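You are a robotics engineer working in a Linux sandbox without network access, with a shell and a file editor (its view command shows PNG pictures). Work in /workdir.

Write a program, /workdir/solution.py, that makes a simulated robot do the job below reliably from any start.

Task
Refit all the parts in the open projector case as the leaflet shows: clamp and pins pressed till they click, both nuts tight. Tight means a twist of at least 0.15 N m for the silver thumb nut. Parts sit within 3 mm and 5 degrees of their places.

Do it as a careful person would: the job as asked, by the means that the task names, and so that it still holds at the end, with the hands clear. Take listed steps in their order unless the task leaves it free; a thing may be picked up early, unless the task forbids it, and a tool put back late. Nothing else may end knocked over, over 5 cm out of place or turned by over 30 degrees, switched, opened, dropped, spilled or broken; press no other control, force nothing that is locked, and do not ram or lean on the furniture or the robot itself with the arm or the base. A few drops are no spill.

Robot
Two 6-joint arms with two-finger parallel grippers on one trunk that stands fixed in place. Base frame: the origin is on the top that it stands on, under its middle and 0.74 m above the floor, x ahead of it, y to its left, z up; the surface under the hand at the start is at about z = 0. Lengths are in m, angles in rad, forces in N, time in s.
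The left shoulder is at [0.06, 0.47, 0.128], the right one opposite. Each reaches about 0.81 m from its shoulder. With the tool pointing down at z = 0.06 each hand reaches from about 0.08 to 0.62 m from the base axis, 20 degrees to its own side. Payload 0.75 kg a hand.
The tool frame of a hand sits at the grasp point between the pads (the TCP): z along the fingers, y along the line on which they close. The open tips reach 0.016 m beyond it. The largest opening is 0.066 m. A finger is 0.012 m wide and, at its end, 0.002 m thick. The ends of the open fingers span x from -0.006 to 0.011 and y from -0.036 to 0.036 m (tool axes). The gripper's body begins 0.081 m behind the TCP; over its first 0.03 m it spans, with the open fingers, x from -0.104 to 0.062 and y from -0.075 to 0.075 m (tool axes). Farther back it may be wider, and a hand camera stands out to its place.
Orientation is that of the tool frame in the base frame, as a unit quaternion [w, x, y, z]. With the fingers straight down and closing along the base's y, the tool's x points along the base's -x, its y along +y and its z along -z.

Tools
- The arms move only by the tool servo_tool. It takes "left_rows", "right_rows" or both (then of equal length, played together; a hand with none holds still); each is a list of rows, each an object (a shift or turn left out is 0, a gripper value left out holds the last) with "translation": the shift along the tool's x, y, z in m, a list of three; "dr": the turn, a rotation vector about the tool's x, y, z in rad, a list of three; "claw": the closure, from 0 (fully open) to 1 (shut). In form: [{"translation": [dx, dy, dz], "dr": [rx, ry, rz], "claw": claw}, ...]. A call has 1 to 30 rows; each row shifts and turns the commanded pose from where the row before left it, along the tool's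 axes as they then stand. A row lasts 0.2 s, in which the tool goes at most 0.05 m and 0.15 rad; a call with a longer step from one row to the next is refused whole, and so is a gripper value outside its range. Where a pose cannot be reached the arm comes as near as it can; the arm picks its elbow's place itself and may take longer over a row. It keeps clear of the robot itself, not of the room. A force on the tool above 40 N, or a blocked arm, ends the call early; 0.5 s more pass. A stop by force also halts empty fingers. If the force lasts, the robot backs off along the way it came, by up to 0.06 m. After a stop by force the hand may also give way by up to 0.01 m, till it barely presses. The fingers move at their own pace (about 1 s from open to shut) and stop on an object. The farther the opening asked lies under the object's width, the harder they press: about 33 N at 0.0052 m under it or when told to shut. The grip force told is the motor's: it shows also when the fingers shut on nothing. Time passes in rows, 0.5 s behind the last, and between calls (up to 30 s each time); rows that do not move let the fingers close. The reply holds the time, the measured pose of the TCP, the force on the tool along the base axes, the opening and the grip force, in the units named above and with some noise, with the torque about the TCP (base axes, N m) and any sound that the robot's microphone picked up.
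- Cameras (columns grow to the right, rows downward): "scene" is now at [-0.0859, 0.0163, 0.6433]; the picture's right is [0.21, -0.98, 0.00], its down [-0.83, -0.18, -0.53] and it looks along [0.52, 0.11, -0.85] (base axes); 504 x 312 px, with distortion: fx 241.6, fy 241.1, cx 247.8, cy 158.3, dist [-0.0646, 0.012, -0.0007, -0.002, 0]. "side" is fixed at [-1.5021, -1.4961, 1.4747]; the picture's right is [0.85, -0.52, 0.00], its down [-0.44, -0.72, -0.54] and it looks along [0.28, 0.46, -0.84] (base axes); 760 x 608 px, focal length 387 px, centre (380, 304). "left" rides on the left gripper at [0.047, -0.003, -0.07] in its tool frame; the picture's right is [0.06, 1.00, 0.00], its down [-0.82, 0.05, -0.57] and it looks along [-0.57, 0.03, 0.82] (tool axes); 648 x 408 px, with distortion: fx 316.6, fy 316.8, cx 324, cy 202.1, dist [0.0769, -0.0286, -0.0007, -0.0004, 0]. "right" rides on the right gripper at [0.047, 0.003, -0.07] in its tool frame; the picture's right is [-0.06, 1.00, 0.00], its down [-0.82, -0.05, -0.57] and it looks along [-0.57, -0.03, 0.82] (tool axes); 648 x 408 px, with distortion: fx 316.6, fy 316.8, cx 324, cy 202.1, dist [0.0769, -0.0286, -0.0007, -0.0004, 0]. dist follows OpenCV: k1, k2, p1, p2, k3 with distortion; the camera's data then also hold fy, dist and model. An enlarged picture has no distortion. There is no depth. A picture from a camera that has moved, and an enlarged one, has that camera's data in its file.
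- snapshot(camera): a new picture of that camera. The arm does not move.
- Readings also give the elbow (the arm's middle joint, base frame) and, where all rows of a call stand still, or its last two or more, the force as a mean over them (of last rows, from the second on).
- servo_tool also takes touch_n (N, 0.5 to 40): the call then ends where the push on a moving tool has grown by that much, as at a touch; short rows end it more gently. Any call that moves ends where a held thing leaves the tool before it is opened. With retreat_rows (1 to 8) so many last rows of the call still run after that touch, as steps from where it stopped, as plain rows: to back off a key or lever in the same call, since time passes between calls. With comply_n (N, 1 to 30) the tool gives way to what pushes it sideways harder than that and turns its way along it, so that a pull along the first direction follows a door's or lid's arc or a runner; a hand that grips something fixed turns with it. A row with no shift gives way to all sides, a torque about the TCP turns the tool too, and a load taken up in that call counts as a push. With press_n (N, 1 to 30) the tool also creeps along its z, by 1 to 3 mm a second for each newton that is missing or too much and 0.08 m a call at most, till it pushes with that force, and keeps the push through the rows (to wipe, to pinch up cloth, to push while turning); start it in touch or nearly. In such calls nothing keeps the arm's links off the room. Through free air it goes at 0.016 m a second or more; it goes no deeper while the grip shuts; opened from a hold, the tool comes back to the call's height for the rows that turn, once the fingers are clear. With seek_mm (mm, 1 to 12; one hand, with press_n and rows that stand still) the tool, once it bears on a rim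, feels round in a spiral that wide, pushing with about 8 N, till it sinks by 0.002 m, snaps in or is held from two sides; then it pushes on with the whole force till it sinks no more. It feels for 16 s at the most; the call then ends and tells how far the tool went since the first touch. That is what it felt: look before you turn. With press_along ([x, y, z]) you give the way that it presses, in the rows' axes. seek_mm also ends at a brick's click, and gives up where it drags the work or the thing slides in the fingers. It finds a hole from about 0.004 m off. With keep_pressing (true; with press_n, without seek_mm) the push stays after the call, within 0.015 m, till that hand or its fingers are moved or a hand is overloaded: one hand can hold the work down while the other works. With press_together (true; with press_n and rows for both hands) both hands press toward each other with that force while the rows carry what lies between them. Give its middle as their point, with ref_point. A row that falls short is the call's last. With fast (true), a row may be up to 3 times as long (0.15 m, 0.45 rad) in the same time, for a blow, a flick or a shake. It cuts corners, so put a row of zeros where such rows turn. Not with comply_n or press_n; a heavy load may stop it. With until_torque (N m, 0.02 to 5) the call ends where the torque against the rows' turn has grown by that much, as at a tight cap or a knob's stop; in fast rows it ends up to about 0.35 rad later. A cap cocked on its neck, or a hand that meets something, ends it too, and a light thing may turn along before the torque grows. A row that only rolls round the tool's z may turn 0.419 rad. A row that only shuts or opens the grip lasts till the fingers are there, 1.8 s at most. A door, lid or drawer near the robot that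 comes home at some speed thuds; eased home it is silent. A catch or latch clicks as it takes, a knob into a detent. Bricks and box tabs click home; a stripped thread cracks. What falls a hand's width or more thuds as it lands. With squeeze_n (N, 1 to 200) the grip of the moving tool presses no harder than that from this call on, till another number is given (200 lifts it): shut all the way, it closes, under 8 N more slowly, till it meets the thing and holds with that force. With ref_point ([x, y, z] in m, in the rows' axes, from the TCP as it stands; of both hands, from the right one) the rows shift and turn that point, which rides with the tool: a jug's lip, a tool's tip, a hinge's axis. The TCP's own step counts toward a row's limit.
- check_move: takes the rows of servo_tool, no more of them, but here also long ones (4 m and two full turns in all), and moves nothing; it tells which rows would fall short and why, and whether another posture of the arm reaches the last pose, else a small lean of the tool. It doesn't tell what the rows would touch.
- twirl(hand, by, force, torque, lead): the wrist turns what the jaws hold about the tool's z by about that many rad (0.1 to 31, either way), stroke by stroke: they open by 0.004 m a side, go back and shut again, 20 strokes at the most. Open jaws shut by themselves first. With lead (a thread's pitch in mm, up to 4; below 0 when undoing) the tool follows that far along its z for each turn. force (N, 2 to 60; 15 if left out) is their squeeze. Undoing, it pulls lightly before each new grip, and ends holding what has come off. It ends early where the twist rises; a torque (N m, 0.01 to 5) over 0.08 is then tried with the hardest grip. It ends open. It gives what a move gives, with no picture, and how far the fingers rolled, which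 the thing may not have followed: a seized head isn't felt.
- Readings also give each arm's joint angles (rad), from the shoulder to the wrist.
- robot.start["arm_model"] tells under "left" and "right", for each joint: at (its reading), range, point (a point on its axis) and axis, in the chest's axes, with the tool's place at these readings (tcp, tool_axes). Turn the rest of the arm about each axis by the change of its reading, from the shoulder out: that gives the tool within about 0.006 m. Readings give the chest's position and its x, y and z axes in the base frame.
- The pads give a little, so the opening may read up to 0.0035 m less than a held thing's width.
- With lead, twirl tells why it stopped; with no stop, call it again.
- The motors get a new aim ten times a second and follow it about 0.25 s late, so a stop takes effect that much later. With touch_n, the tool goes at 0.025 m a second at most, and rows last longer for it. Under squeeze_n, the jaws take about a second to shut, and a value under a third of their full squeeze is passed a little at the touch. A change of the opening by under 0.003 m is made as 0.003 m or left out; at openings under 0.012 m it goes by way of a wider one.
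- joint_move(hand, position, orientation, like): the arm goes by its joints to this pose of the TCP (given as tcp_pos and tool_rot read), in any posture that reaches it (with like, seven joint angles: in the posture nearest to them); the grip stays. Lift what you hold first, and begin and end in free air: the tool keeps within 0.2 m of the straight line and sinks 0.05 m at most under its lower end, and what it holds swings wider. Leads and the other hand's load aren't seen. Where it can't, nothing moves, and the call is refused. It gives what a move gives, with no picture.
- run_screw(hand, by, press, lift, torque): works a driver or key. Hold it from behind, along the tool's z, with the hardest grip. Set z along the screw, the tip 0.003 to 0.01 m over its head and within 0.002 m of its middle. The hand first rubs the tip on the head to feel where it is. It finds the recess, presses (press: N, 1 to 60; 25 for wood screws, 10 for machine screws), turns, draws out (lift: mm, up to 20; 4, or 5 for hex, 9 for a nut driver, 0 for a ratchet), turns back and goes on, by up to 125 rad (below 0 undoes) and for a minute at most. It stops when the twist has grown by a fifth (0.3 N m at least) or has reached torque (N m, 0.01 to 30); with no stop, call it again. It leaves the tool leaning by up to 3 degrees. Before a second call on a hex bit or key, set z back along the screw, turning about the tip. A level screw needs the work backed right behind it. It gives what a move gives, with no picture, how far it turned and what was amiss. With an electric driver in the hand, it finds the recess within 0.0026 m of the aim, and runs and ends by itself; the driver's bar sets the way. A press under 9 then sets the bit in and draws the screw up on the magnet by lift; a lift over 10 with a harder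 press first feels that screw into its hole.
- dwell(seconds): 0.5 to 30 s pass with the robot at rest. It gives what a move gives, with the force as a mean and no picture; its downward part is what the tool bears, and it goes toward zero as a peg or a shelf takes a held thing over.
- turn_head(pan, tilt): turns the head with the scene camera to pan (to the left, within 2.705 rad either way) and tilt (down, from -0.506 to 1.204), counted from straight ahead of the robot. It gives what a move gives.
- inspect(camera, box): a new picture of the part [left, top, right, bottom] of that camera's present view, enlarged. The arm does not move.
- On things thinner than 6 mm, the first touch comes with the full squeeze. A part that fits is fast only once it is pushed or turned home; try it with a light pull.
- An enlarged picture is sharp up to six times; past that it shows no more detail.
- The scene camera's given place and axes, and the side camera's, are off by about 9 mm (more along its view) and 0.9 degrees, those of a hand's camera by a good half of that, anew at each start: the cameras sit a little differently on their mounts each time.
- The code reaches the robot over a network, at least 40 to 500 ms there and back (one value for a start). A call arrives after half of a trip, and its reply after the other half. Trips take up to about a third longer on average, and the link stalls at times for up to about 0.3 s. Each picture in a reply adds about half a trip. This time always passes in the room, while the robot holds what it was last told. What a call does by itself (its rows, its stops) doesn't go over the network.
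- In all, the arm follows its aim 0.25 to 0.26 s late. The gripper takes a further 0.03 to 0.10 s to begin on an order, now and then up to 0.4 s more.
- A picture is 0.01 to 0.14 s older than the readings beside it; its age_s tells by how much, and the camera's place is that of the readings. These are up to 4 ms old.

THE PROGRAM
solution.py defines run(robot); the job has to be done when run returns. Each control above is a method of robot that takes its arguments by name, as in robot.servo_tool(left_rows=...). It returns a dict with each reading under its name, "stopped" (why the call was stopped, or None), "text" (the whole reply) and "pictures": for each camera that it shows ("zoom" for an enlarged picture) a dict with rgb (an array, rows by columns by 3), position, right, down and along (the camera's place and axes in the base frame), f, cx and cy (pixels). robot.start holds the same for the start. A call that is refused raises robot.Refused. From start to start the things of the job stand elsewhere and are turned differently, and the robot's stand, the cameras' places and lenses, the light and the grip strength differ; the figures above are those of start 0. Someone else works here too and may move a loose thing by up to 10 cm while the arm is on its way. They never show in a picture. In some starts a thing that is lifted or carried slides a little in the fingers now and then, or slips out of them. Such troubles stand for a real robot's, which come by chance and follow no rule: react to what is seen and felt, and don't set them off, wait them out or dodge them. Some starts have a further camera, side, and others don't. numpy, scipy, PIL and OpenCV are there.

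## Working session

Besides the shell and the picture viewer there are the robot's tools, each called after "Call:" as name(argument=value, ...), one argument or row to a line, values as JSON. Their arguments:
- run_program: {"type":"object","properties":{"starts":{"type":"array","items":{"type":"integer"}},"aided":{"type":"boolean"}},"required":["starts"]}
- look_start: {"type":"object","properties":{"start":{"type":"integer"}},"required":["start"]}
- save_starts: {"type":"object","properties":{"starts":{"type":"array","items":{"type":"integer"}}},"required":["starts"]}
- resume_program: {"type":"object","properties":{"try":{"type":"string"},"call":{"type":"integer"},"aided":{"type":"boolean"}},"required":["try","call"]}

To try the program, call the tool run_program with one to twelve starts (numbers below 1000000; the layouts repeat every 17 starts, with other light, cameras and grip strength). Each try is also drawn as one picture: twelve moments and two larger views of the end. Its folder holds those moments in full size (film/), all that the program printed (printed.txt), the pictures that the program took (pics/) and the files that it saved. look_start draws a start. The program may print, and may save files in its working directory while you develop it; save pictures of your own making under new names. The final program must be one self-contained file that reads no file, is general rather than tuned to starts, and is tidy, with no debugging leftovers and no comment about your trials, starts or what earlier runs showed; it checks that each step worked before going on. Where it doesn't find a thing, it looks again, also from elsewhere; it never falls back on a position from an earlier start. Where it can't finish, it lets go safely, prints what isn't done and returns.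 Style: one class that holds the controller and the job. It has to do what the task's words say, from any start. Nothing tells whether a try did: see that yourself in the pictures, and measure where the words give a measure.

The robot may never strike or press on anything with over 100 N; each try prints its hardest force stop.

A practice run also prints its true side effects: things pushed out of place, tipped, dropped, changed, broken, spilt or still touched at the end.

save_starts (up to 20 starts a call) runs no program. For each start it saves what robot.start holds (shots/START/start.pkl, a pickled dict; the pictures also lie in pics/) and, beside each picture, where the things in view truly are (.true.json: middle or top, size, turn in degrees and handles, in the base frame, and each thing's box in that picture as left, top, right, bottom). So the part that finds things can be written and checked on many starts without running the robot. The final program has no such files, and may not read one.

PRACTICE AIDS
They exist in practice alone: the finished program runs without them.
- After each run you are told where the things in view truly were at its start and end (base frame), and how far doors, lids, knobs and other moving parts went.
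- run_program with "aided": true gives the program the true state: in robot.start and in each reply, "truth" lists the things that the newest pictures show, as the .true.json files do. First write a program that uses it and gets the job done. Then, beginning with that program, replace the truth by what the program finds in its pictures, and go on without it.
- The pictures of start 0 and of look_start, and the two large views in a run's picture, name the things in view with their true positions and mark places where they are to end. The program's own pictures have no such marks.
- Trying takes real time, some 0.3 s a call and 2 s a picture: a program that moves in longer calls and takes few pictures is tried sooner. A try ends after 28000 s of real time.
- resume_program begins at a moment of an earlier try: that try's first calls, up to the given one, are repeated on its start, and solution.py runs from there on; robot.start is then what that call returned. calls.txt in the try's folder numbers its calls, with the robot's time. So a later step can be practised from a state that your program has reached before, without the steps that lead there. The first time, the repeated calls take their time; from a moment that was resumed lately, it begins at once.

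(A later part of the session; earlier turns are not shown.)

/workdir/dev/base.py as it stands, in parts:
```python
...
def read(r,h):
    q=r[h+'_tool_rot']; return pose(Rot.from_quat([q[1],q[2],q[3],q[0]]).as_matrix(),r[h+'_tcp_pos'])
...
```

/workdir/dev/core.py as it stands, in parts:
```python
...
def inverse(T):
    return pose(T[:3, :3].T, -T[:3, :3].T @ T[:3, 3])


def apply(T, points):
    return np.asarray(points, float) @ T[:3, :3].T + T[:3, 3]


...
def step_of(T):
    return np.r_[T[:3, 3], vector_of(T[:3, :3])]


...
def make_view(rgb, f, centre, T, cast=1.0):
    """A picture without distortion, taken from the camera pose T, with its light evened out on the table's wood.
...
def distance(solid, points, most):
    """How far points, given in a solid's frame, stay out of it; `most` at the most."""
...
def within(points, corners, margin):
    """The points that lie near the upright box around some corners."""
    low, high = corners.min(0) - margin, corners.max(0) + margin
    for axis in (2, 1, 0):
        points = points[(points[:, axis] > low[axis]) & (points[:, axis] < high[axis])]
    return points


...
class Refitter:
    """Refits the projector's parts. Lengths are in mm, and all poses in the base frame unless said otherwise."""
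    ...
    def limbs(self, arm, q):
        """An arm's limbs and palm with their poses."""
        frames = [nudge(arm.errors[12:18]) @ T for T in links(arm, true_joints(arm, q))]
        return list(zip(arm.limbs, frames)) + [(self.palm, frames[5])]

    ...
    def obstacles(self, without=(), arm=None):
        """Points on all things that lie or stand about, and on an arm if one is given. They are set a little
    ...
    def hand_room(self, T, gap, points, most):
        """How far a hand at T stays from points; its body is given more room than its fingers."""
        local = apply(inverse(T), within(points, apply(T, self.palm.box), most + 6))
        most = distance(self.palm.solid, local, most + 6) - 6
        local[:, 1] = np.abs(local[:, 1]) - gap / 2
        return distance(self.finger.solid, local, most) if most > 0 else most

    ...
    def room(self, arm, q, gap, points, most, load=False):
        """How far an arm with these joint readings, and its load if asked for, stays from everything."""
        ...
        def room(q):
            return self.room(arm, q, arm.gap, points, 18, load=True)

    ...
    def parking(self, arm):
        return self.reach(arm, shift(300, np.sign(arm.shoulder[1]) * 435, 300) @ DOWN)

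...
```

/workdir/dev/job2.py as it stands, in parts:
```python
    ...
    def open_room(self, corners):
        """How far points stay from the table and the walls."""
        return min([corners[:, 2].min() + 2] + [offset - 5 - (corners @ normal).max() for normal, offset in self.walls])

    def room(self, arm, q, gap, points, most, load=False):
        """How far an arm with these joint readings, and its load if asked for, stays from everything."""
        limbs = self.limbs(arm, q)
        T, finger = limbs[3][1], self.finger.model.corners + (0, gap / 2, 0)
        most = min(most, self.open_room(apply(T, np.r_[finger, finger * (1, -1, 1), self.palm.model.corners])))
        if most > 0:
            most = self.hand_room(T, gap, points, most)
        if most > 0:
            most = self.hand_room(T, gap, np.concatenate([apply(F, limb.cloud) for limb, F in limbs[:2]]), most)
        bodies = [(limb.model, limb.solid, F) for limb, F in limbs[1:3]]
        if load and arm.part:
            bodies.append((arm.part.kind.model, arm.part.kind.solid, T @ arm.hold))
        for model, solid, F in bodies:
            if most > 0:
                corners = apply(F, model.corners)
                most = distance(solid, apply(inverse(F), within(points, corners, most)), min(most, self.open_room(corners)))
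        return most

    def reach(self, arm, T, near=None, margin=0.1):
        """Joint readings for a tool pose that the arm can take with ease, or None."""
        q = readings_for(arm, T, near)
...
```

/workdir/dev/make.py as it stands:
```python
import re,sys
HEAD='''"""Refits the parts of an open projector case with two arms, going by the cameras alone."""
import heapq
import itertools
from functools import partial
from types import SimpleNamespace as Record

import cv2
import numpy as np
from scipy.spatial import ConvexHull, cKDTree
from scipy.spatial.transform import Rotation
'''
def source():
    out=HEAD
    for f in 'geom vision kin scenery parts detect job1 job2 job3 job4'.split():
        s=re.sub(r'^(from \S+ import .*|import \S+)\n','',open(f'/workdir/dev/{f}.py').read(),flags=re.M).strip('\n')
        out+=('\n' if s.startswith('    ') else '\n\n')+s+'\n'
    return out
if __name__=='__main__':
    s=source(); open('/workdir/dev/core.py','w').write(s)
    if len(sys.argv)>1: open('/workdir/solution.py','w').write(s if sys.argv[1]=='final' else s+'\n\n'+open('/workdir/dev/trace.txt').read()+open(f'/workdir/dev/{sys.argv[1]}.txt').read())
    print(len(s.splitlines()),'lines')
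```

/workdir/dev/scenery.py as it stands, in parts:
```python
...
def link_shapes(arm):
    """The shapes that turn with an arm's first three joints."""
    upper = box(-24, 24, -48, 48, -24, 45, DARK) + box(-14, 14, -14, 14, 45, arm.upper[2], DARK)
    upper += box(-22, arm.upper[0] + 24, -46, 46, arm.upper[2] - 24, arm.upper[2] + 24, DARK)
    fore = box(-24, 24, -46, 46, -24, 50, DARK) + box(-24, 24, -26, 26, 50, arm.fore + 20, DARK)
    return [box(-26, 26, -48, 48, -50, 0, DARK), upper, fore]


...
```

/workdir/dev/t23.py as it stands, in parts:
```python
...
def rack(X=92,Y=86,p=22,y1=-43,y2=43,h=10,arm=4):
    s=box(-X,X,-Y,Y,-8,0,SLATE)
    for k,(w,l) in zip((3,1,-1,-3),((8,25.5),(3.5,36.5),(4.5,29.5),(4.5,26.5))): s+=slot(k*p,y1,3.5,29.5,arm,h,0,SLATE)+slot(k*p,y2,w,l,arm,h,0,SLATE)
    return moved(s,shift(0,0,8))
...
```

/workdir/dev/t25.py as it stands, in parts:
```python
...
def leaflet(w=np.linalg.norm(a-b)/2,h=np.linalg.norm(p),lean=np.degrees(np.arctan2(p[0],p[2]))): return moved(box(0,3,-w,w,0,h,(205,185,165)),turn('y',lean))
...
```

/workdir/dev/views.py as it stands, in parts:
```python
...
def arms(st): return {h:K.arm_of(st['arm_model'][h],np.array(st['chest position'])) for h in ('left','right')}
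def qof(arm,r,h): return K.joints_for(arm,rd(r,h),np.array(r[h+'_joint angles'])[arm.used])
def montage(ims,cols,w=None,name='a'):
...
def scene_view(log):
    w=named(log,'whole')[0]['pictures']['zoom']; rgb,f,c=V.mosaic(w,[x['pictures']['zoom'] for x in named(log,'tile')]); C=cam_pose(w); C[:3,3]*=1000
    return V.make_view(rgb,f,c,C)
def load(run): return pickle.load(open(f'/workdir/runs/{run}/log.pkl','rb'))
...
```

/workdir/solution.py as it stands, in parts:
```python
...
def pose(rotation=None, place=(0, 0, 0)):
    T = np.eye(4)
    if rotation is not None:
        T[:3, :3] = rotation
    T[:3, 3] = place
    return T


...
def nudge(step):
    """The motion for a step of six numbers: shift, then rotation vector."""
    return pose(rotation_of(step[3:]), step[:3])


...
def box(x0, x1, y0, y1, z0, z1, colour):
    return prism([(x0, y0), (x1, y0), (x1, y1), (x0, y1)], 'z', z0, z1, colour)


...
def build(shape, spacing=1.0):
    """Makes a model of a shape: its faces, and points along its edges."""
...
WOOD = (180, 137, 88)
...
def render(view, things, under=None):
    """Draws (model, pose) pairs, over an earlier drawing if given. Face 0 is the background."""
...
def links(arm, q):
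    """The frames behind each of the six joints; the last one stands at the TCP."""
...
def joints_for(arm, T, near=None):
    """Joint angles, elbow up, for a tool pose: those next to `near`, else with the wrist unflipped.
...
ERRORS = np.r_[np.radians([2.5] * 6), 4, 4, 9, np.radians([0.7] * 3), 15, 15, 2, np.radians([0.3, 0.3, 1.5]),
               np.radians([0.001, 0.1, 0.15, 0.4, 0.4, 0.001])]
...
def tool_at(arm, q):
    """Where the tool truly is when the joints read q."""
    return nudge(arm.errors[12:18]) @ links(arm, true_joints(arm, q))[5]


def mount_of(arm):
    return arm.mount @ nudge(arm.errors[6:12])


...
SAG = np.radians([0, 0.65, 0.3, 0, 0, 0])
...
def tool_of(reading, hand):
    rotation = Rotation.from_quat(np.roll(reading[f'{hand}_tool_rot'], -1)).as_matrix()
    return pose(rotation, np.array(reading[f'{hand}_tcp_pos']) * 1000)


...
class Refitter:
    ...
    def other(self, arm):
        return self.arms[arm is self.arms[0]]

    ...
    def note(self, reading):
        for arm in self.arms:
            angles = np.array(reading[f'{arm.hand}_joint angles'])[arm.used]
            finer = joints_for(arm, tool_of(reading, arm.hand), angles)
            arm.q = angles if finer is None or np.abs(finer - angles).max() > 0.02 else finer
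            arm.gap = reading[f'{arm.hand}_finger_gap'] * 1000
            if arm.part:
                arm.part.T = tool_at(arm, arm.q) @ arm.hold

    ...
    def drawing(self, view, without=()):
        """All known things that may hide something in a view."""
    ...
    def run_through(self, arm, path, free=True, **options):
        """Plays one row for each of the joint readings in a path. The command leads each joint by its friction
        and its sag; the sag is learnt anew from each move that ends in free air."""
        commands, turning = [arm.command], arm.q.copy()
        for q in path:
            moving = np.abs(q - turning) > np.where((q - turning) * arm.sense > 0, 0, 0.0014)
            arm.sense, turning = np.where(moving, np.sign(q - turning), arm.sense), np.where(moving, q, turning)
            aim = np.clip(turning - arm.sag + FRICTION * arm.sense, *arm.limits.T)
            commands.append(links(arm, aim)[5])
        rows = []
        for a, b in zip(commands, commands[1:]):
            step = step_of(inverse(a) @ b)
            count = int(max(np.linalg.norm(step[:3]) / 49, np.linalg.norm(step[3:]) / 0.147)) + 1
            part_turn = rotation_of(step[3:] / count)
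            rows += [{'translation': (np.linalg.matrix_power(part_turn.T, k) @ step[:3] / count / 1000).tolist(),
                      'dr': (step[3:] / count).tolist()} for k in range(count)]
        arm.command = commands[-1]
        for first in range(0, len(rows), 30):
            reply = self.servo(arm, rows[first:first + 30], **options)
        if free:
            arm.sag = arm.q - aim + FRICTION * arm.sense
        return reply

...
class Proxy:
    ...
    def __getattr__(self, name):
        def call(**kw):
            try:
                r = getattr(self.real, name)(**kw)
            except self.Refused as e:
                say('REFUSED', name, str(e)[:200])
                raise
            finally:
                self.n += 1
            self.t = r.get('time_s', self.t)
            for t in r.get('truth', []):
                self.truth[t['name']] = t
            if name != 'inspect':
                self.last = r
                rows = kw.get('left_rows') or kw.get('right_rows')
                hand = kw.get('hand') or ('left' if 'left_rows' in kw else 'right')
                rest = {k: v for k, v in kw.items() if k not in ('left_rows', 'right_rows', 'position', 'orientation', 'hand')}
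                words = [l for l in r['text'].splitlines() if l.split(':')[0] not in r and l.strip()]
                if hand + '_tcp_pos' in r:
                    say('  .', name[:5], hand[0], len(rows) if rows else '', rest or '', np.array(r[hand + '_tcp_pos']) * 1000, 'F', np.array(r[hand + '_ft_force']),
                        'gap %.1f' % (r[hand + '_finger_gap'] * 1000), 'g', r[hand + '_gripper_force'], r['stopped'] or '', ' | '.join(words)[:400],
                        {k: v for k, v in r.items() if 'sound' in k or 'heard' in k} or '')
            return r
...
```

Call:
run_program(
  starts=[0],
  aided=true,
)

```text
start 0: the program ran to its end; ended at 1 s after 1 calls; force stops 0; side effects: none; picture: runs/012_start0/film.png
truly, at the start (base frame, m): open projector case middle [0.368, 0.125, 0.038], turned -91.0 degrees; blue fresnel lens middle [0.212, 0.395, 0.034], turned -89.0 degrees; red heat glass middle [0.21, 0.483, 0.034], turned -89.0 degrees; green picture panel middle [0.212, 0.351, 0.034], turned -89.0 degrees; yellow fresnel lens middle [0.211, 0.439, 0.034], turned -89.0 degrees; orange folding mirror middle [0.298, 0.397, 0.034], turned -89.0 degrees; white air filter middle [0.296, 0.485, 0.033], turned -89.0 degrees; cooling fan middle [0.166, 0.225, 0.025], turned 71.0 degrees; brown power board middle [0.43, 0.423, 0.01], turned 64.0 degrees; finned lamp block middle [0.427, 0.512, 0.025], turned 147.0 degrees; light funnel middle [0.386, 0.367, 0.024], turned 173.0 degrees; lens barrel middle [0.341, -0.268, 0.027], turned -19.0 degrees; optics cover middle [0.431, -0.122, 0.01], turned -98.0 degrees; green main board middle [0.148, -0.073, 0.009], turned 121.0 degrees; round speaker middle [0.528, 0.094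, 0.012], turned -126.0 degrees; round speaker middle [0.545, -0.273, 0.012], turned 105.0 degrees
truly, at the end (base frame, m): open projector case middle [0.368, 0.125, 0.038], turned -91.0 degrees; blue fresnel lens middle [0.212, 0.395, 0.034], turned -89.0 degrees; red heat glass middle [0.21, 0.483, 0.034], turned -89.0 degrees; green picture panel middle [0.212, 0.351, 0.034], turned -89.0 degrees; yellow fresnel lens middle [0.211, 0.439, 0.034], turned -89.0 degrees; orange folding mirror middle [0.298, 0.397, 0.034], turned -89.0 degrees; white air filter middle [0.296, 0.485, 0.033], turned -89.0 degrees; cooling fan middle [0.166, 0.225, 0.025], turned 71.0 degrees; brown power board middle [0.43, 0.423, 0.01], turned 64.0 degrees; finned lamp block middle [0.427, 0.512, 0.025], turned 147.0 degrees; light funnel middle [0.386, 0.367, 0.024], turned 173.0 degrees; lens barrel middle [0.341, -0.268, 0.027], turned -19.0 degrees; optics cover middle [0.431, -0.122, 0.01], turned -98.0 degrees; green main board middle [0.148, -0.073, 0.009], turned 121.0 degrees; round speaker middle [0.528, 0.094, 0.012], turned -126.0 degrees; round speaker middle [0.545, -0.273, 0.012], turned 105.0 degrees
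^^^^^^^^^^^^^^^^^^^^^
  File "solution.py", line 1494, in travel
    stops = [arm.q] + self.way(arm, goal)
                      ~~~~~~~~^^^^^^^^^^^
  File "solution.py", line 1442, in way
    raise Trouble(f'the {arm.hand} arm finds no free way')
<run_path>.Trouble: the right arm finds no free way
```

```bash
cd /workdir/dev; export OMP_NUM_THREADS=1; cat ../runs/012_start0/trace.txt | head -3; cat > st.py <<'EOF'
import pickle,glob,sys
import core
from core import *
np.set_printoptions(precision=1,suppress=True,linewidth=200)
def rdir(run): return glob.glob(f'/workdir/runs/{run}*')[0] if '_' not in str(run) else f'/workdir/runs/{run}'
def job(run,n=None):
    import __main__
    fs=sorted(int(f.split('_')[-1][:-4]) for f in glob.glob(rdir(run)+'/state_*.pkl')); k=fs[-1] if n is None else max(f for f in fs if f<=n)
    state=pickle.load(open(f'{rdir(run)}/state_{k}.pkl','rb')); J=Refitter(Record(start=state['start'],Refused=Exception))
    for p,d in zip(J.parts,state['parts']): vars(p).update(d)
    for a,(d,k,T) in zip(J.arms,state['arms']): vars(a).update(d); a.part,a.foot.T=None if k is None else J.parts[k],T
    for t,T in zip((J.case,J.leaflet,J.rack,J.mat),state['things']): t.T=T
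    vars(J).update(state['rest']); return J
def view(run,n,arm=None):
    png,f,c,T,cast=pickle.load(open(f'{rdir(run)}/ov/{n}.pkl','rb')); v=make_view(cv2.imdecode(png,1),f,c,T,cast); v.arm=arm; return v
def brief(T):
    s=step_of(T); return '%s %s'%(s[:3],np.degrees(s[3:]))
EOF
cat > mo.py <<'EOF'
import sys,glob,cv2,numpy as np
run,cols,w=sys.argv[1],int(sys.argv[2]),int(sys.argv[3])
d=glob.glob(f'/workdir/runs/{run}*')[0]
fs=[f for a in sys.argv[4:] for f in sorted(glob.glob(f'{d}/ov/{a}.jpg') or glob.glob(f'{d}/ov/{a}[a-z]*.jpg') or glob.glob(f'{d}/{a}'),key=lambda f:(len(f),f))]
ims=[cv2.resize(cv2.imread(f),(w,int(w*.63)),interpolation=cv2.INTER_AREA) for f in fs]
while len(ims)%cols: ims.append(np.zeros_like(ims[0]))
cv2.imwrite('/workdir/v/a.png',np.vstack([np.hstack(ims[i:i+cols]) for i in range(0,len(ims),cols)])); print(len(fs))
EOF
python - <<'EOF'
from st import *
J=job('012'); a=J.arms[1]; pts=J.obstacles(arm=J.arms[0]); g=J.parking(a); print(a.q,g)
for s in np.linspace(0,1,8): print(J.room(a,a.q+(g-a.q)*s,66,pts,18),end=' ')
L=J.limbs(a,g)
for limb,F in L[1:3]:
    c=apply(F,limb.model.corners); print(distance(limb.solid,apply(inverse(F),within(pts,c,18)),18))
print(J.hand_room(L[3][1],66,pts,18),J.hand_room(L[3][1],66,np.concatenate([apply(F,l.cloud) for l,F in L[:2]]),18))
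EOF
```

```text
1 1   . joint r [350.4 -47.  222.4] F [ 0.  -0.1 -0.3] gap 66.0 g 0.1
1 1 Traceback (most recent call last):
  File "solution.py", line 2130, in run
[ 1.   0.7  0.6 -0.   1.9  1. ] [ 0.1 -0.4  1.7  0.   1.8  0.1]
11.734438447922173 12.674036948401067 18 18 18 18 18 18 18
18
18 18
```

```bash
cd /workdir/dev; export OMP_NUM_THREADS=1; sed -i 's/upper = box(-24, 24, -48, 48, -24, 45, DARK)/upper = box(-24, 24, -48, 48, 0, 45, DARK)/; s/return \[box(-26, 26, -48, 48, -50, 0, DARK), upper, fore\]/return [box(-26, 26, -48, 48, -50, 22, DARK), upper, fore]/' scenery.py; python make.py e1
cat > fake.py <<'EOF'
"""A stand-in robot for dry runs: exact kinematics, pictures drawn from the models."""
import sys,os,pickle
from st import *
from views import load,named
class Fake:
    class Refused(Exception): pass
    def __init__(s,run):
        s.start=load(run)[0][2]; W=s.W=Refitter(Record(start=s.start))
        W.scene,W.case.T,Ts,W.leaflet.T,W.rack.T,W.mat.T,W.walls,W.strange=pickle.load(open(f'/workdir/runs/{run}/stock.pkl','rb'))
        for p,T in zip(W.parts,Ts): p.T=T
        s.cmd={a.hand:a.command for a in W.arms}; s.t=0; s.table=build(box(-100,775,-1500,W.walls[1][1],-30,0,WOOD))
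        for a in W.arms: a.errors=np.random.default_rng(0).normal(0,1,24)*ERRORS*0.6
    def reply(s,text=''):
        r=dict(time_s=s.t,stopped=None,text=text); s.t+=1
        for a in s.W.arms:
            h=a.hand; T=links(a,a.q)[5]; q=np.zeros(7); q[a.used]=a.q
            r.update({h+'_tcp_pos':T[:3,3]/1000,h+'_tool_rot':np.roll(Rotation.from_matrix(T[:3,:3]).as_quat(),1),h+'_joint angles':q,h+'_finger_gap':a.gap/1000,h+'_ft_force':[0,0,0],h+'_gripper_force':0,h+'_moment':[0,0,0]})
            if a.part: a.part.T=tool_at(a,a.q)@a.hold
        return r
    def go(s,a):
        q=joints_for(a,s.cmd[a.hand],a.q)
        if q is not None: a.q=q+SAG
    def servo_tool(s,left_rows=None,right_rows=None,**k):
        a=s.W.arms[left_rows is None]
        for row in left_rows or right_rows:
            s.cmd[a.hand]=s.cmd[a.hand]@nudge(np.r_[np.array(row.get('translation',(0,0,0)))*1000,row.get('dr',(0,0,0))]); s.go(a)
            if 'claw' in row:
                a.gap=66*(1-row['claw']); a.part=None
                for p in s.W.parts if row['claw']==1 else []:
                    if p.T is None: continue
                    c=apply(inverse(tool_at(a,a.q))@p.T,p.kind.cloud); c=c[(abs(c[:,0]-3)<6)&(c[:,2]<16.5)&(c[:,2]>5)&(abs(c[:,1])<33)]
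                    if len(c) and abs(c[:,1].max()+c[:,1].min())<8:
                        a.gap=np.ptp(c[:,1]); a.part=p; a.hold=inverse(tool_at(a,a.q))@p.T; b=s.W.other(a); b.part=None if b.part is p else b.part
        return s.reply('click')
    def joint_move(s,hand,position,orientation,**k):
        s.cmd[hand]=pose(Rotation.from_quat(np.roll(orientation,-1)).as_matrix(),np.array(position)*1000); s.go(s.W.arms[hand=='right']); return s.reply()
    def turn_head(s,**k): return s.reply()
    def dwell(s,**k): return s.reply()
    def twirl(s,hand,**k):
        a=s.W.arms[hand=='right']; a.part=None; a.gap+=8; return dict(s.reply('twist'),stopped='twist')
    def inspect(s,camera,box):
        L=s.start['pictures'][camera]; k=640/(box[2]-box[0]); W=s.W; a=W.arms[camera=='right']
        T=W.scene if camera=='scene' else tool_at(a,a.q)@mount_of(a)
        v=Record(f=L['f']*k,centre=(np.array([L['cx'],L['cy']])-box[:2])*k,size=np.array([640,int((box[3]-box[1])*k)]),T=T,arm=None if camera=='scene' else a)
        d=render(v,[(s.table,np.eye(4)),(W.rack.model,W.rack.T),(W.mat.model,W.mat.T)],W.drawing(v))
        c=np.where(np.isnan(d.colours),200,d.colours)*(0.7+0.3*d.normals[:,2:]+0.1*d.normals[:,:1]); c[0]=120
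        return dict(text='',stopped=None,pictures=dict(zoom=dict(rgb=np.clip(c,0,255).astype(np.uint8)[d.face],f=v.f,cx=v.centre[0]+.5,cy=v.centre[1]+.5,position=T[:3,3]/1000,right=T[:3,0],down=T[:3,1],along=T[:3,2])))
if __name__=='__main__':
    import runpy,shutil
    shutil.rmtree('/workdir/runs/fake',ignore_errors=True); os.makedirs('/workdir/runs/fake'); os.chdir('/workdir/runs/fake')
    runpy.run_path('/workdir/solution.py')['run'](Fake(sys.argv[1] if len(sys.argv)>1 else '009_start0'))
EOF
time timeout 550 python fake.py; grep -v '  \. \|  miss' ../runs/fake/trace.txt | cut -c1-170 | tail -50
```

```text
1984 lines
e "/workdir/solution.py", line 1975, in get_ready
    self.calibrate_arm(arm)
    ~~~~~~~~~~~~~~~~~~^^^^^
  File "/workdir/solution.py", line 1566, in calibrate_arm
    raise Trouble(f'the {arm.hand} camera does not make out the case')
<run_path>.Trouble: the right camera does not make out the case

22 4 Traceback (most recent call last):
  File "/workdir/solution.py", line 2130, in run
    main(job)
    ~~~~^^^^^
  File "/workdir/solution.py", line 2141, in main
    job.get_ready()
    ~~~~~~~~~~~~~^^
  File "/workdir/solution.py", line 1975, in get_ready
    self.calibrate_arm(arm)
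    ~~~~~~~~~~~~~~~~~~^^^^^
  File "/workdir/solution.py", line 1566, in calibrate_arm
    raise Trouble(f'the {arm.hand} camera does not make out the case')
<run_path>.Trouble: the right camera does not make out the case

22 4 STATE end
real	0m35.410s
user	0m35.601s
sys	0m0.709s
```

```bash
cd /workdir/dev; export OMP_NUM_THREADS=1; python - <<'EOF'
s=open('job2.py').read()
s=s.replace("""                corners = apply(F, model.corners)
                most = distance(solid, apply(inverse(F), within(points, corners, most)), min(most, self.open_room(corners)))
""","""                corners = apply(F, model.corners)
                near = within(points, corners, most)
                if model is arm.limbs[1].model:
                    near = near[near[:, 2] > 85]
                most = distance(solid, apply(inverse(F), near), min(most, self.open_room(corners)))
""")
open('job2.py','w').write(s)
EOF
python make.py e1; time timeout 550 python fake.py; grep -v '  \. \|  miss' ../runs/fake/trace.txt | cut -c1-170 | tail -50
```

```text
1987 lines
~~~^^^^^^^^^^^^
  File "/workdir/solution.py", line 1856, in pick_up
    self.close_in(part, step)
    ~~~~~~~~~~~~~^^^^^^^^^^^^
  File "/workdir/solution.py", line 1841, in close_in
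    raise Trouble(f'the fingers did not get the {part.name}')
<run_path>.Trouble: the fingers did not get the funnel

25 6 fingers r 1 [ 3.   2.4 -3.8] [-0.5 -0.1  0.1]
27 7 case r cam moved [ 19.7 -10.9  11.7] [ 0.1 -0.7  1.2] rest [ 0. -0.  0.] [-0. -0.  0.]
30 9 fingers r 3 [ 3.   2.3 -3.9] [-0.6 -0.1  0. ]
32 10 case r cam moved [2.3 2.  0.5] [-0.4 -0.3  0.2] rest [-0.3 -0.1  0.1] [0. 0. 0.]
35 12 case r cam moved [ 0.5 -0.5  1.5] [ 0.1 -0.2 -0.2] rest [-0.2 -0.3  0.1] [-0. -0.  0.]
37 13 case r cam moved [0.  0.5 0.1] [0.1 0.  0.1] rest [-0.  -0.3  0.2] [-0. -0.  0.]
39 14 case r cam moved [-0.1  0.3 -0.5] [0.  0.1 0. ] rest [-0.  -0.4 -0.3] [-0.  -0.1  0. ]
41 15 case r cam moved [ 0.1 -0.   0.1] [-0.1  0.   0.1] rest [ 0.1 -0.8 -0.5] [-0.1 -0.1  0.1]
44 17 case r cam moved [ 0.2 -0.  -0. ] [0. 0. 0.] rest [-0.1 -0.1 -0. ] [-0.  0. -0.]
46 18 case r cam moved [0.1 0.  0.1] [-0.  0. -0.] rest [-0.4  0.   0.2] [0. 0. 0.]
48 19 case r cam moved [ 0.  -0.1  0. ] [0. 0. 0.] rest [-0.1  0.1  0.1] [0.1 0.  0. ]
52 22 fingers l 1 [ 2.9  2.4 -3.9] [-0.4 -0.1 -0. ]
54 23 case l cam moved [-17.4 -17.8  -0.7] [ 0.1 -0.1  0. ] rest [-0. -0.  0.] [-0.  0. -0.]
57 25 fingers l 3 [ 2.9  2.3 -3.9] [-0.5 -0.1  0. ]
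59 26 case l cam moved [-0.1 -0.6  0.5] [ 0.2 -0.2 -0.4] rest [ 0.3 -0.1 -0. ] [-0. -0. -0.]
62 28 case l cam moved [-1.3 -1.3  0.8] [-0.1  0.1  0.3] rest [-0.1 -0.1  0. ] [-0. -0.  0.]
64 29 case l cam moved [ 0.  -0.   0.2] [ 0.1 -0.1 -0. ] rest [-0.4 -0.5  0.2] [-0.1  0.1  0. ]
66 30 case l cam moved [0.3 0.1 0.1] [ 0. -0. -0.] rest [-0.1 -0.1 -0. ] [-0.  0.  0.]
68 31 case l cam moved [-0.1 -0.  -0.2] [-0.  0.  0.] rest [ 0.1 -0.  -0.1] [-0. -0.  0.]
70 32 case l cam moved [ 0.1 -0.1  0.2] [-0.  -0.1 -0. ] rest [-0.1  0.1  0.6] [ 0.  -0.   0.1]
72 33 case l cam moved [-0.2  0.1  0. ] [ 0. -0. -0.] rest [0.1 0.4 0.2] [-0. -0. -0.]
74 34 case l cam moved [-0.2  0.1 -0.1] [0. 0. 0.] rest [-0.2 -0.  -0.3] [-0.1 -0.  -0. ]
74 34 left [ 1.1 -0.2  1.   0.2 -0.8  0.4] [ 2.9  2.4 -3.9] [-0.5 -0.2 -0. ] [-13.3  -3.5  -1.5] [-0.3 -0.2  0.7  0.   0.1  0.   0.2 -0.2 -0. ]
74 34 right [ 0.9 -0.2  1.   0.1 -0.8  0.7] [ 3.1  2.5 -3.8] [-0.5 -0.2  0. ] [-15.   -0.3  -1.4] [-0.  -0.2 -0.9  0.   0.1  0.   0.4 -0.2 -0. ]
74 34 STATE funnel
74 34 PLAN funnel ('pick_up', 'left', 'cost 1.3', 'tilt 0', 'gap', 59.0) 1s
77 36 look funnel True [ 0.6  0.1 -0.2] [-0.2  0.1  0.5]
79 37 look funnel True [ 0.   0.  -0.1] [ 0.2 -0.   0.1]
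85 43 Traceback (most recent call last):
  File "/workdir/solution.py", line 2133, in run
    main(job)
    ~~~~^^^^^
  File "/workdir/solution.py", line 2148, in main
    job.refit(part)
    ~~~~~~~~~^^^^^^
  File "/workdir/solution.py", line 1987, in refit
    step.action(part, step)
    ~~~~~~~~~~~^^^^^^^^^^^^
  File "/workdir/solution.py", line 1856, in pick_up
    self.close_in(part, step)
    ~~~~~~~~~~~~~^^^^^^^^^^^^
  File "/workdir/solution.py", line 1841, in close_in
    raise Trouble(f'the fingers did not get the {part.name}')
<run_path>.Trouble: the fingers did not get the funnel

85 43 STATE end
real	0m48.358s
user	0m47.126s
sys	0m0.849s
```

Call:
run_program(
  starts=[0],
  aided=true,
)

```text
start 0: the program ran to its end; ended at 306 s after 193 calls; force stops 0; side effects: le rear is still touched; picture: runs/013_start0/film.png
truly, at the start (base frame, m): open projector case middle [0.368, 0.125, 0.038], turned -91.0 degrees; blue fresnel lens middle [0.212, 0.395, 0.034], turned -89.0 degrees; red heat glass middle [0.21, 0.483, 0.034], turned -89.0 degrees; green picture panel middle [0.212, 0.351, 0.034], turned -89.0 degrees; yellow fresnel lens middle [0.211, 0.439, 0.034], turned -89.0 degrees; orange folding mirror middle [0.298, 0.397, 0.034], turned -89.0 degrees; white air filter middle [0.296, 0.485, 0.033], turned -89.0 degrees; cooling fan middle [0.166, 0.225, 0.025], turned 71.0 degrees; brown power board middle [0.43, 0.423, 0.01], turned 64.0 degrees; finned lamp block middle [0.427, 0.512, 0.025], turned 147.0 degrees; light funnel middle [0.386, 0.367, 0.024], turned 173.0 degrees; lens barrel middle [0.341, -0.268, 0.027], turned -19.0 degrees; optics cover middle [0.431, -0.122, 0.01], turned -98.0 degrees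; green main board middle [0.148, -0.073, 0.009], turned 121.0 degrees; round speaker middle [0.528, 0.094, 0.012], turned -126.0 degrees; round speaker middle [0.545, -0.273, 0.012], turned 105.0 degrees
truly, at the end (base frame, m): open projector case middle [0.368, 0.125, 0.038], turned -91.0 degrees; blue fresnel lens middle [0.428, 0.168, 0.067], turned -91.0 degrees; red heat glass middle [0.21, 0.483, 0.034], turned -89.0 degrees; green picture panel middle [0.212, 0.351, 0.034], turned -89.0 degrees; yellow fresnel lens middle [0.21, 0.439, 0.034], turned -89.0 degrees; orange folding mirror middle [0.297, 0.397, 0.034], turned -89.0 degrees; white air filter middle [0.296, 0.485, 0.033], turned -89.0 degrees; cooling fan middle [0.166, 0.225, 0.025], turned 71.0 degrees; brown power board middle [0.43, 0.423, 0.01], turned 64.0 degrees; finned lamp block middle [0.424, 0.257, 0.033], turned -90.0 degrees; light funnel middle [0.423, 0.212, 0.032], turned -90.0 degrees; lens barrel middle [0.341, -0.268, 0.027], turned -19.0 degrees; optics cover middle [0.431, -0.122, 0.01], turned -98.0 degrees; green main board middle [0.148, -0.073, 0.009], turned 121.0 degrees; round speaker middle [0.528, 0.094, 0.012], turned -126.0 degrees; round speaker middle [0.545, -0.273, 0.012], turned 105.0 degrees
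elf.slide(arm, T, pace)
    ~~~~~~~~~~^^^^^^^^^^^^^^
  File "solution.py", line 2112, in slide
    reply = super().slide(arm, T, *a, **k)
  File "solution.py", line 1515, in slide
    raise Trouble(f'the {arm.hand} arm cannot go on in a line')
<run_path>.Trouble: the left arm cannot go on in a line
```

```bash
cd /workdir/runs; d=$(ls -d 0* | tail -1); grep -v '  \. \|  miss' $d/trace.txt | cut -c1-150 | head -60
```

```text
25 51 fingers r 1 [-1.7 -3.   1.3] [0.1 0.2 0.4]
27 53 case r cam moved [22.3 -9.  -8.9] [-1.2 -1.4  1.8] rest [ 0. -0. -0.] [-0. -0.  0.]
30 61 fingers r 3 [-1.5 -3.4  2.1] [-0.1  0.1  0.5]
32 63 case r cam moved [-1.9  0.1 -5.7] [-0.1 -1.3  0.7] rest [ 0.6  0.2 -0. ] [ 0. -0. -0.]
35 72 case r cam moved [0.4 2.9 0.2] [0.3 0.1 0.1] rest [-0.2 -0.2 -0. ] [0. 0. 0.]
37 77 case r cam moved [-0.3 -0.3  0.5] [-0.1  0.  -0.1] rest [0.1 0.1 0.3] [-0.  0. -0.]
39 80 case r cam moved [-0.  -0.1  0.2] [ 0. -0. -0.] rest [0.6 0.2 0.2] [-0.  -0.  -0.1]
41 86 case r cam moved [-0.4 -0.2 -0.5] [-0.1  0.   0. ] rest [-0.5  0.  -0.5] [-0.1 -0.   0.1]
44 94 case r cam moved [-0.1  0.1  0.4] [-0.1 -0.1 -0. ] rest [0.4 0.2 0.4] [ 0.1  0.  -0.1]
46 98 case r cam moved [ 0.3 -0.1  0.1] [-0.  -0.1  0. ] rest [ 0.4 -0.1  0.1] [ 0.1 -0.1 -0.1]
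48 101 case r cam moved [ 0.  -0.1  0.1] [-0. -0. -0.] rest [ 0.3 -0.3  0.1] [ 0. -0. -0.]
53 117 fingers l 0 [0. 0. 0.] [0. 0. 0.]
55 119 case l cam moved [-11.8   6.9 -14.4] [ 1.   1.2 -2.8] rest [ 0.  0. -0.] [ 0. -0. -0.]
58 127 fingers l 2 [ 3.2  0.5 -4.2] [ 0.2 -0.   0.6]
60 129 case l None
62 132 case l cam moved [-5.3 -3.3  1.5] [-0.7  1.8  0.9] rest [-0.4  0.4  0.1] [0.1 0.1 0.1]
65 143 case l cam moved [-1.8 -0.7  1. ] [-0.1  0.5  0.2] rest [-0.2 -0.1  0.3] [ 0.1  0.  -0. ]
67 147 case l cam moved [-2.9 -0.6 -1.7] [-0.1 -0.2 -0.2] rest [-1.5 -2.2  0.5] [ 0.1 -0.   0.2]
69 150 case l cam moved [ 0.3 -0.8 -1.2] [-0.1 -0.1 -0.1] rest [-0.9  1.1 -0.2] [-0.2  0.  -0.1]
71 157 case l cam moved [-0.1 -0.5  0.6] [ 0.2 -0.1 -0.1] rest [ 0.8 -0.5  0.7] [-0.  -0.2  0.1]
73 160 case l cam moved [-0.3 -0.  -0. ] [0.  0.1 0. ] rest [ 0.8 -0.5 -0.1] [-0.1 -0.1 -0. ]
75 164 case l cam moved [-0.7  0.4  0. ] [0.1 0.1 0. ] rest [0.1 0.4 0.1] [-0.1 -0.1  0. ]
77 168 case l cam moved [-0.2 -0.2  0. ] [-0.  0. -0.] rest [-0.2 -0.1  0.2] [ 0.   0.1 -0. ]
79 172 case l cam moved [-0.5 -1.  -1. ] [0.  0.1 0. ] rest [-0.3 -1.3 -0.1] [ 0.2  0.  -0. ]
79 172 left [ 0.6 -0.4 -0.2  1.4  0.7  4.2] [ 1.5  0.9 -6.1] [0.6 0.6 0.7] [-1.7 -6.7  5. ] [-0.2 -0.  -0.2  0.   0.   0.   0.8  0.6  0. ]
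79 172 right [-0.3 -0.5  0.1  0.5  0.6  1.2] [-1.4 -3.5  2.1] [-0.1  0.   0.5] [-11.7  -5.4   0.5] [ 0.   0.6 -1.2  0.  -0.  -0.   0.  -0.  -0. ]
79 172 STATE funnel
79 172 PLAN funnel ('pick_up', 'left', 'cost 1.1', 'tilt 0', 'gap', 59.0) 1s
82 178 look funnel True [1.3 1.8 0.4] [-0.3 -0.3  0.3]
86 182 look funnel True [0.1 0.3 0.1] [0.  0.1 0. ]
95 192 load None [-0.   0.3  0.2] [-0.4 -0.1  0.6]
95 192 STATE funnel
95 192 PLAN funnel ('fit_in', 'left', 'cost 1.2', 'tilt 0', 'gap', 51.0) 0s
97 197 case l cam moved [-0.5  0.4  0.1] [ 0.1 -0.  -0.1] rest [-0.2  0.1  0. ] [ 0.1 -0.  -0.1]
99 197 load None [ 0.3 -0.  -0.7] [-0.2  0.2 -0.3]
102 200 case l cam moved [ 0.1 -0.1 -0. ] [ 0. -0. -0.] rest [-0.1  0.   0.1] [ 0.   0.  -0.1]
104 200 load None [ 0.2  0.  -0.7] [-0.3  0.  -0.1]
114 212 look funnel True [-0.2 -0.4  0.6] [-0.3 -0.4 -0.2]
114 212 STATE lamp block
114 212 PLAN lamp block ('pick_up', 'left', 'cost 2.2', 'tilt 22', 'gap', 66.0) 1s
117 218 look lamp block True [ 0.5  1.7 -0.3] [-0.4  0.3  0.6]
119 221 look lamp block True [ 0.9 -0.2  0.1] [ 0.2 -0.4 -0.1]
127 229 load None [0.  0.2 0. ] [ 0.3 -0.3  0.2]
127 229 STATE lamp block
127 229 PLAN lamp block ('fit_in', 'left', 'cost 1.9', 'tilt 23', 'gap', 59.0) 0s
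129 235 case l cam moved [-0.9  0.3 -0.3] [ 0.   0.1 -0.1] rest [ 0.2 -0.6 -0.1] [ 0.1 -0.  -0.1]
131 235 load None [ 0.2 -0.1 -0.8] [-0.2  0.4 -0. ]
134 238 case l cam moved [-0.3  0.2 -0.2] [ 0. -0. -0.] rest [ 0.4 -0.1 -0.7] [0.1 0.  0. ]
136 238 load None [ 0.1  0.  -0.4] [-0.1 -0.  -0.1]
146 251 look lamp block True [0.7 0.7 0.8] [ 0.6 -0.1  0.1]
146 251 STATE blue lens
146 251 PLAN blue lens ('pick_up', 'left', 'cost 1.5', 'tilt 23', 'gap', 21.0) 1s
149 258 look blue lens True [-0.2 -0.4 -0.1] [-0.1  0.2 -0.1]
152 261 look blue lens True [-0.3  0.3 -0.1] [ 0.1  0.  -0.2]
159 268 load None [-0.7  0.   3. ] [0.3 4.9 0. ]
159 268 STATE blue lens
159 268 PLAN blue lens ('fit_in', 'left', 'cost 1.8', 'tilt 18', 'gap', 13.0) 0s
161 273 case l cam moved [-0.2  0.2  0. ] [0. 0. 0.] rest [ 0.  -0.2 -0.1] [ 0.1 -0.1 -0. ]
163 273 load None [ 0.2 -0.  -0.7] [ 0.8 -0.2  0.3]
166 276 case l cam moved [-0.   0.1  0. ] [0. 0. 0.] rest [ 0.3 -0.1 -0.1] [ 0.1 -0.1  0. ]
```

```bash
cd /workdir/runs; d=013_start0; awk '$1>=149 && $1<=193' $d/trace.txt | grep -v '^ ' | cut -c1-150 | head -75; python ../dev/mo.py 013 4 480 53 60 82 86 102 104 152 159 163 166 168 186
```

```text
149 258 look blue lens True [-0.2 -0.4 -0.1] [-0.1  0.2 -0.1]
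150 260   . servo l 6 [226.9 396.6  76.2] F [-0.5  0.2  3.5] gap 21.1 g 0.0
150 260   miss [0.4 0.3 2.9] deg 0.8
151 261   . servo l 2 [227.2 395.9  80.9] F [ 4.  -1.  -2.4] gap 21.1 g 0.2
151 261   miss [-0.1  1.  -1.5] deg 0.6
152 261 look blue lens True [-0.3  0.3 -0.1] [ 0.1  0.  -0.2]
153 263   . servo l 4 [221.  397.1  64.2] F [ 0.  -0.6  2.5] gap 21.1 g 0.1
153 263   miss [ 0.5 -0.5  2. ] deg 0.4
154 264   . servo l 3 [219.  396.7  59.5] F [0.9 1.3 2.7] gap 21.1 g 0.1
154 264   miss [-0.6 -0.1 -0.7] deg 0.4
155 265   . servo l 1 [217.9 396.2  58.4] F [ 2.3 -0.6  4.2] gap 4.8 g 32.7
156 266   . servo l 2 [217.9 396.2  58.4] F [ 2.5 -0.7  4.2] gap 4.8 g 33.0
157 268   . servo l 7 [217.1 396.5 114.9] F [ 0.2 -1.  -3.2] gap 4.8 g 33.4
157 268   miss [ 1.3 -0.4 -1.5] deg 0.6
159 268 load None [-0.7  0.   3. ] [0.3 4.9 0. ]
159 268 STATE blue lens
159 268 PLAN blue lens ('fit_in', 'left', 'cost 1.8', 'tilt 18', 'gap', 13.0) 0s
160 273   . servo l 16 [429.5 168.7 115.3] F [ 2.8 -1.4  1.4] gap 4.8 g 33.1
161 273 case l cam moved [-0.2  0.2  0. ] [0. 0. 0.] rest [ 0.  -0.2 -0.1] [ 0.1 -0.1 -0. ]
163 273 load None [ 0.2 -0.  -0.7] [ 0.8 -0.2  0.3]
164 275   . servo l 5 [430.2 168.2  93.6] F [ 1.7 -0.5  2.8] gap 4.8 g 32.6
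164 275   miss [-1.  -0.4 -1.8] deg 0.1
165 276   . servo l 1 [429.6 168.2  91.4] F [ 1.3 -0.4  2.2] gap 4.8 g 32.9
165 276   miss [-0.3 -0.4  0.4] deg 0.2
166 276 case l cam moved [-0.   0.1  0. ] [0. 0. 0.] rest [ 0.3 -0.1 -0.1] [ 0.1 -0.1  0. ]
168 276 load None [ 0.1  0.2 -0.3] [-2.   0.5 -0.7]
169 278   . servo l 4 [428.9 167.3  86.1] F [ 9.3 -6.3 -0.4] gap 4.8 g 33.3
169 278   miss [ 0.3  0.4 -1. ] deg 0.3
170 280   . servo l 5 [429.8 168.5  77.7] F [ 4.6 -3.7 10.2] gap 4.8 g 33.6
170 280   miss [-0.7 -0.5 -2.1] deg 0.5
171 282   . servo l 6 [425.6 167.   71.2] F [-4.9  3.8 21.7] gap 5.0 g 33.0
171 282   miss [  3.5   1.  -13.1] deg 0.8
172 284   . servo l 5 [427.8 168.   87.1] F [-5.9  5.1 -1.1] gap 4.8 g 32.9
172 284   miss [ 1.4 -0.2  4.5] deg 0.4
173 284 case l cam moved [-0.   0.1  0. ] [0. 0. 0.] rest [ 0.1 -0.1 -0.1] [ 0.1 -0.   0. ]
175 284 load None [0.1 0.  1.8] [-0.4 -3.3 -0.3]
176 286   . servo l 5 [430.8 168.   89.1] F [-8.7  5.9 -1.8] gap 4.8 g 32.9
176 286   miss [-0.5  0.  -2.8] deg 0.1
177 287   . servo l 2 [430.5 168.1  84.9] F [-5.   2.8 -0.3] gap 4.8 g 32.4
177 287   miss [-0.2  0.   1.4] deg 0.1
178 288   . servo l 2 [430.3 168.2  87.1] F [-8.5  5.2 -0.7] gap 4.8 g 32.6
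178 288   miss [ 0.1 -0.2 -0.8] deg 0.2
179 290   . servo l 5 [431.1 168.5  77.9] F [-0.1 -0.5  2.2] gap 4.8 g 33.1
179 290   miss [-0.8 -0.3 -1.1] deg 0.3
180 292   . servo l 6 [428.7 167.6  69.9] F [-2.7  1.7 16.8] gap 4.8 g 32.7
180 292   miss [  1.5   0.7 -10.6] deg 0.5
181 294   . servo l 6 [429.5 167.3  92.4] F [ 1.  -0.8 -3.1] gap 4.8 g 33.0
181 294   miss [0.9 0.7 0.4] deg 0.1
182 294 case l cam moved [ 0.  0. -0.] [-0.  0. -0.] rest [-0.  -0.4 -0.2] [-0.  -0.  -0.1]
184 294 load None [ 1.9 -0.  -4.1] [  0.3 -11.6   0.4]
185 298   . servo l 15 [432.1 169.1  79.8] F [-5.4  2.6 -0.7] gap 4.8 g 32.4
185 298   miss [-1.2 -1.4  0.3] deg 0.3
186 299   . servo l 2 [431.  166.6  81.3] F [-9.9  5.5 -1.5] gap 4.8 g 33.4
186 299   miss [-0.1  0.9 -1.1] deg 0.4
187 300   . servo l 2 [430.7 167.6  80.4] F [ 1.3 -1.3  0.9] gap 4.8 g 32.6
187 300   miss [ 0.3  0.  -0.3] deg 0.3
188 302   . servo l 5 [431.6 168.3  72.2] F [ 5.3 -3.3 10.1] gap 4.8 g 32.8
188 302   miss [-0.7 -0.8 -1.6] deg 0.4
189 304   . servo l 6 [425.7 166.7  64.1] F [-6.3  3.2 19.1] gap 5.0 g 32.9
189 304   miss [  5.4   0.7 -11.1] deg 1.1
190 306   . servo l 6 [430.2 166.7  83.8] F [ 3.2 -2.2 -3.1] gap 4.8 g 32.8
190 306   miss [0.8 0.7 2.8] deg 0.3
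191 306 case l cam moved [-0.   0.2 -0.1] [0. 0. 0.] rest [ 0.1 -0.5 -0.2] [ 0. -0. -0.]
193 306 load None [ 2.4 -0.  -2.5] [  0.4 -15.8   0.4]
193 306 Traceback (most recent call last):
193 306 STATE end
15
```

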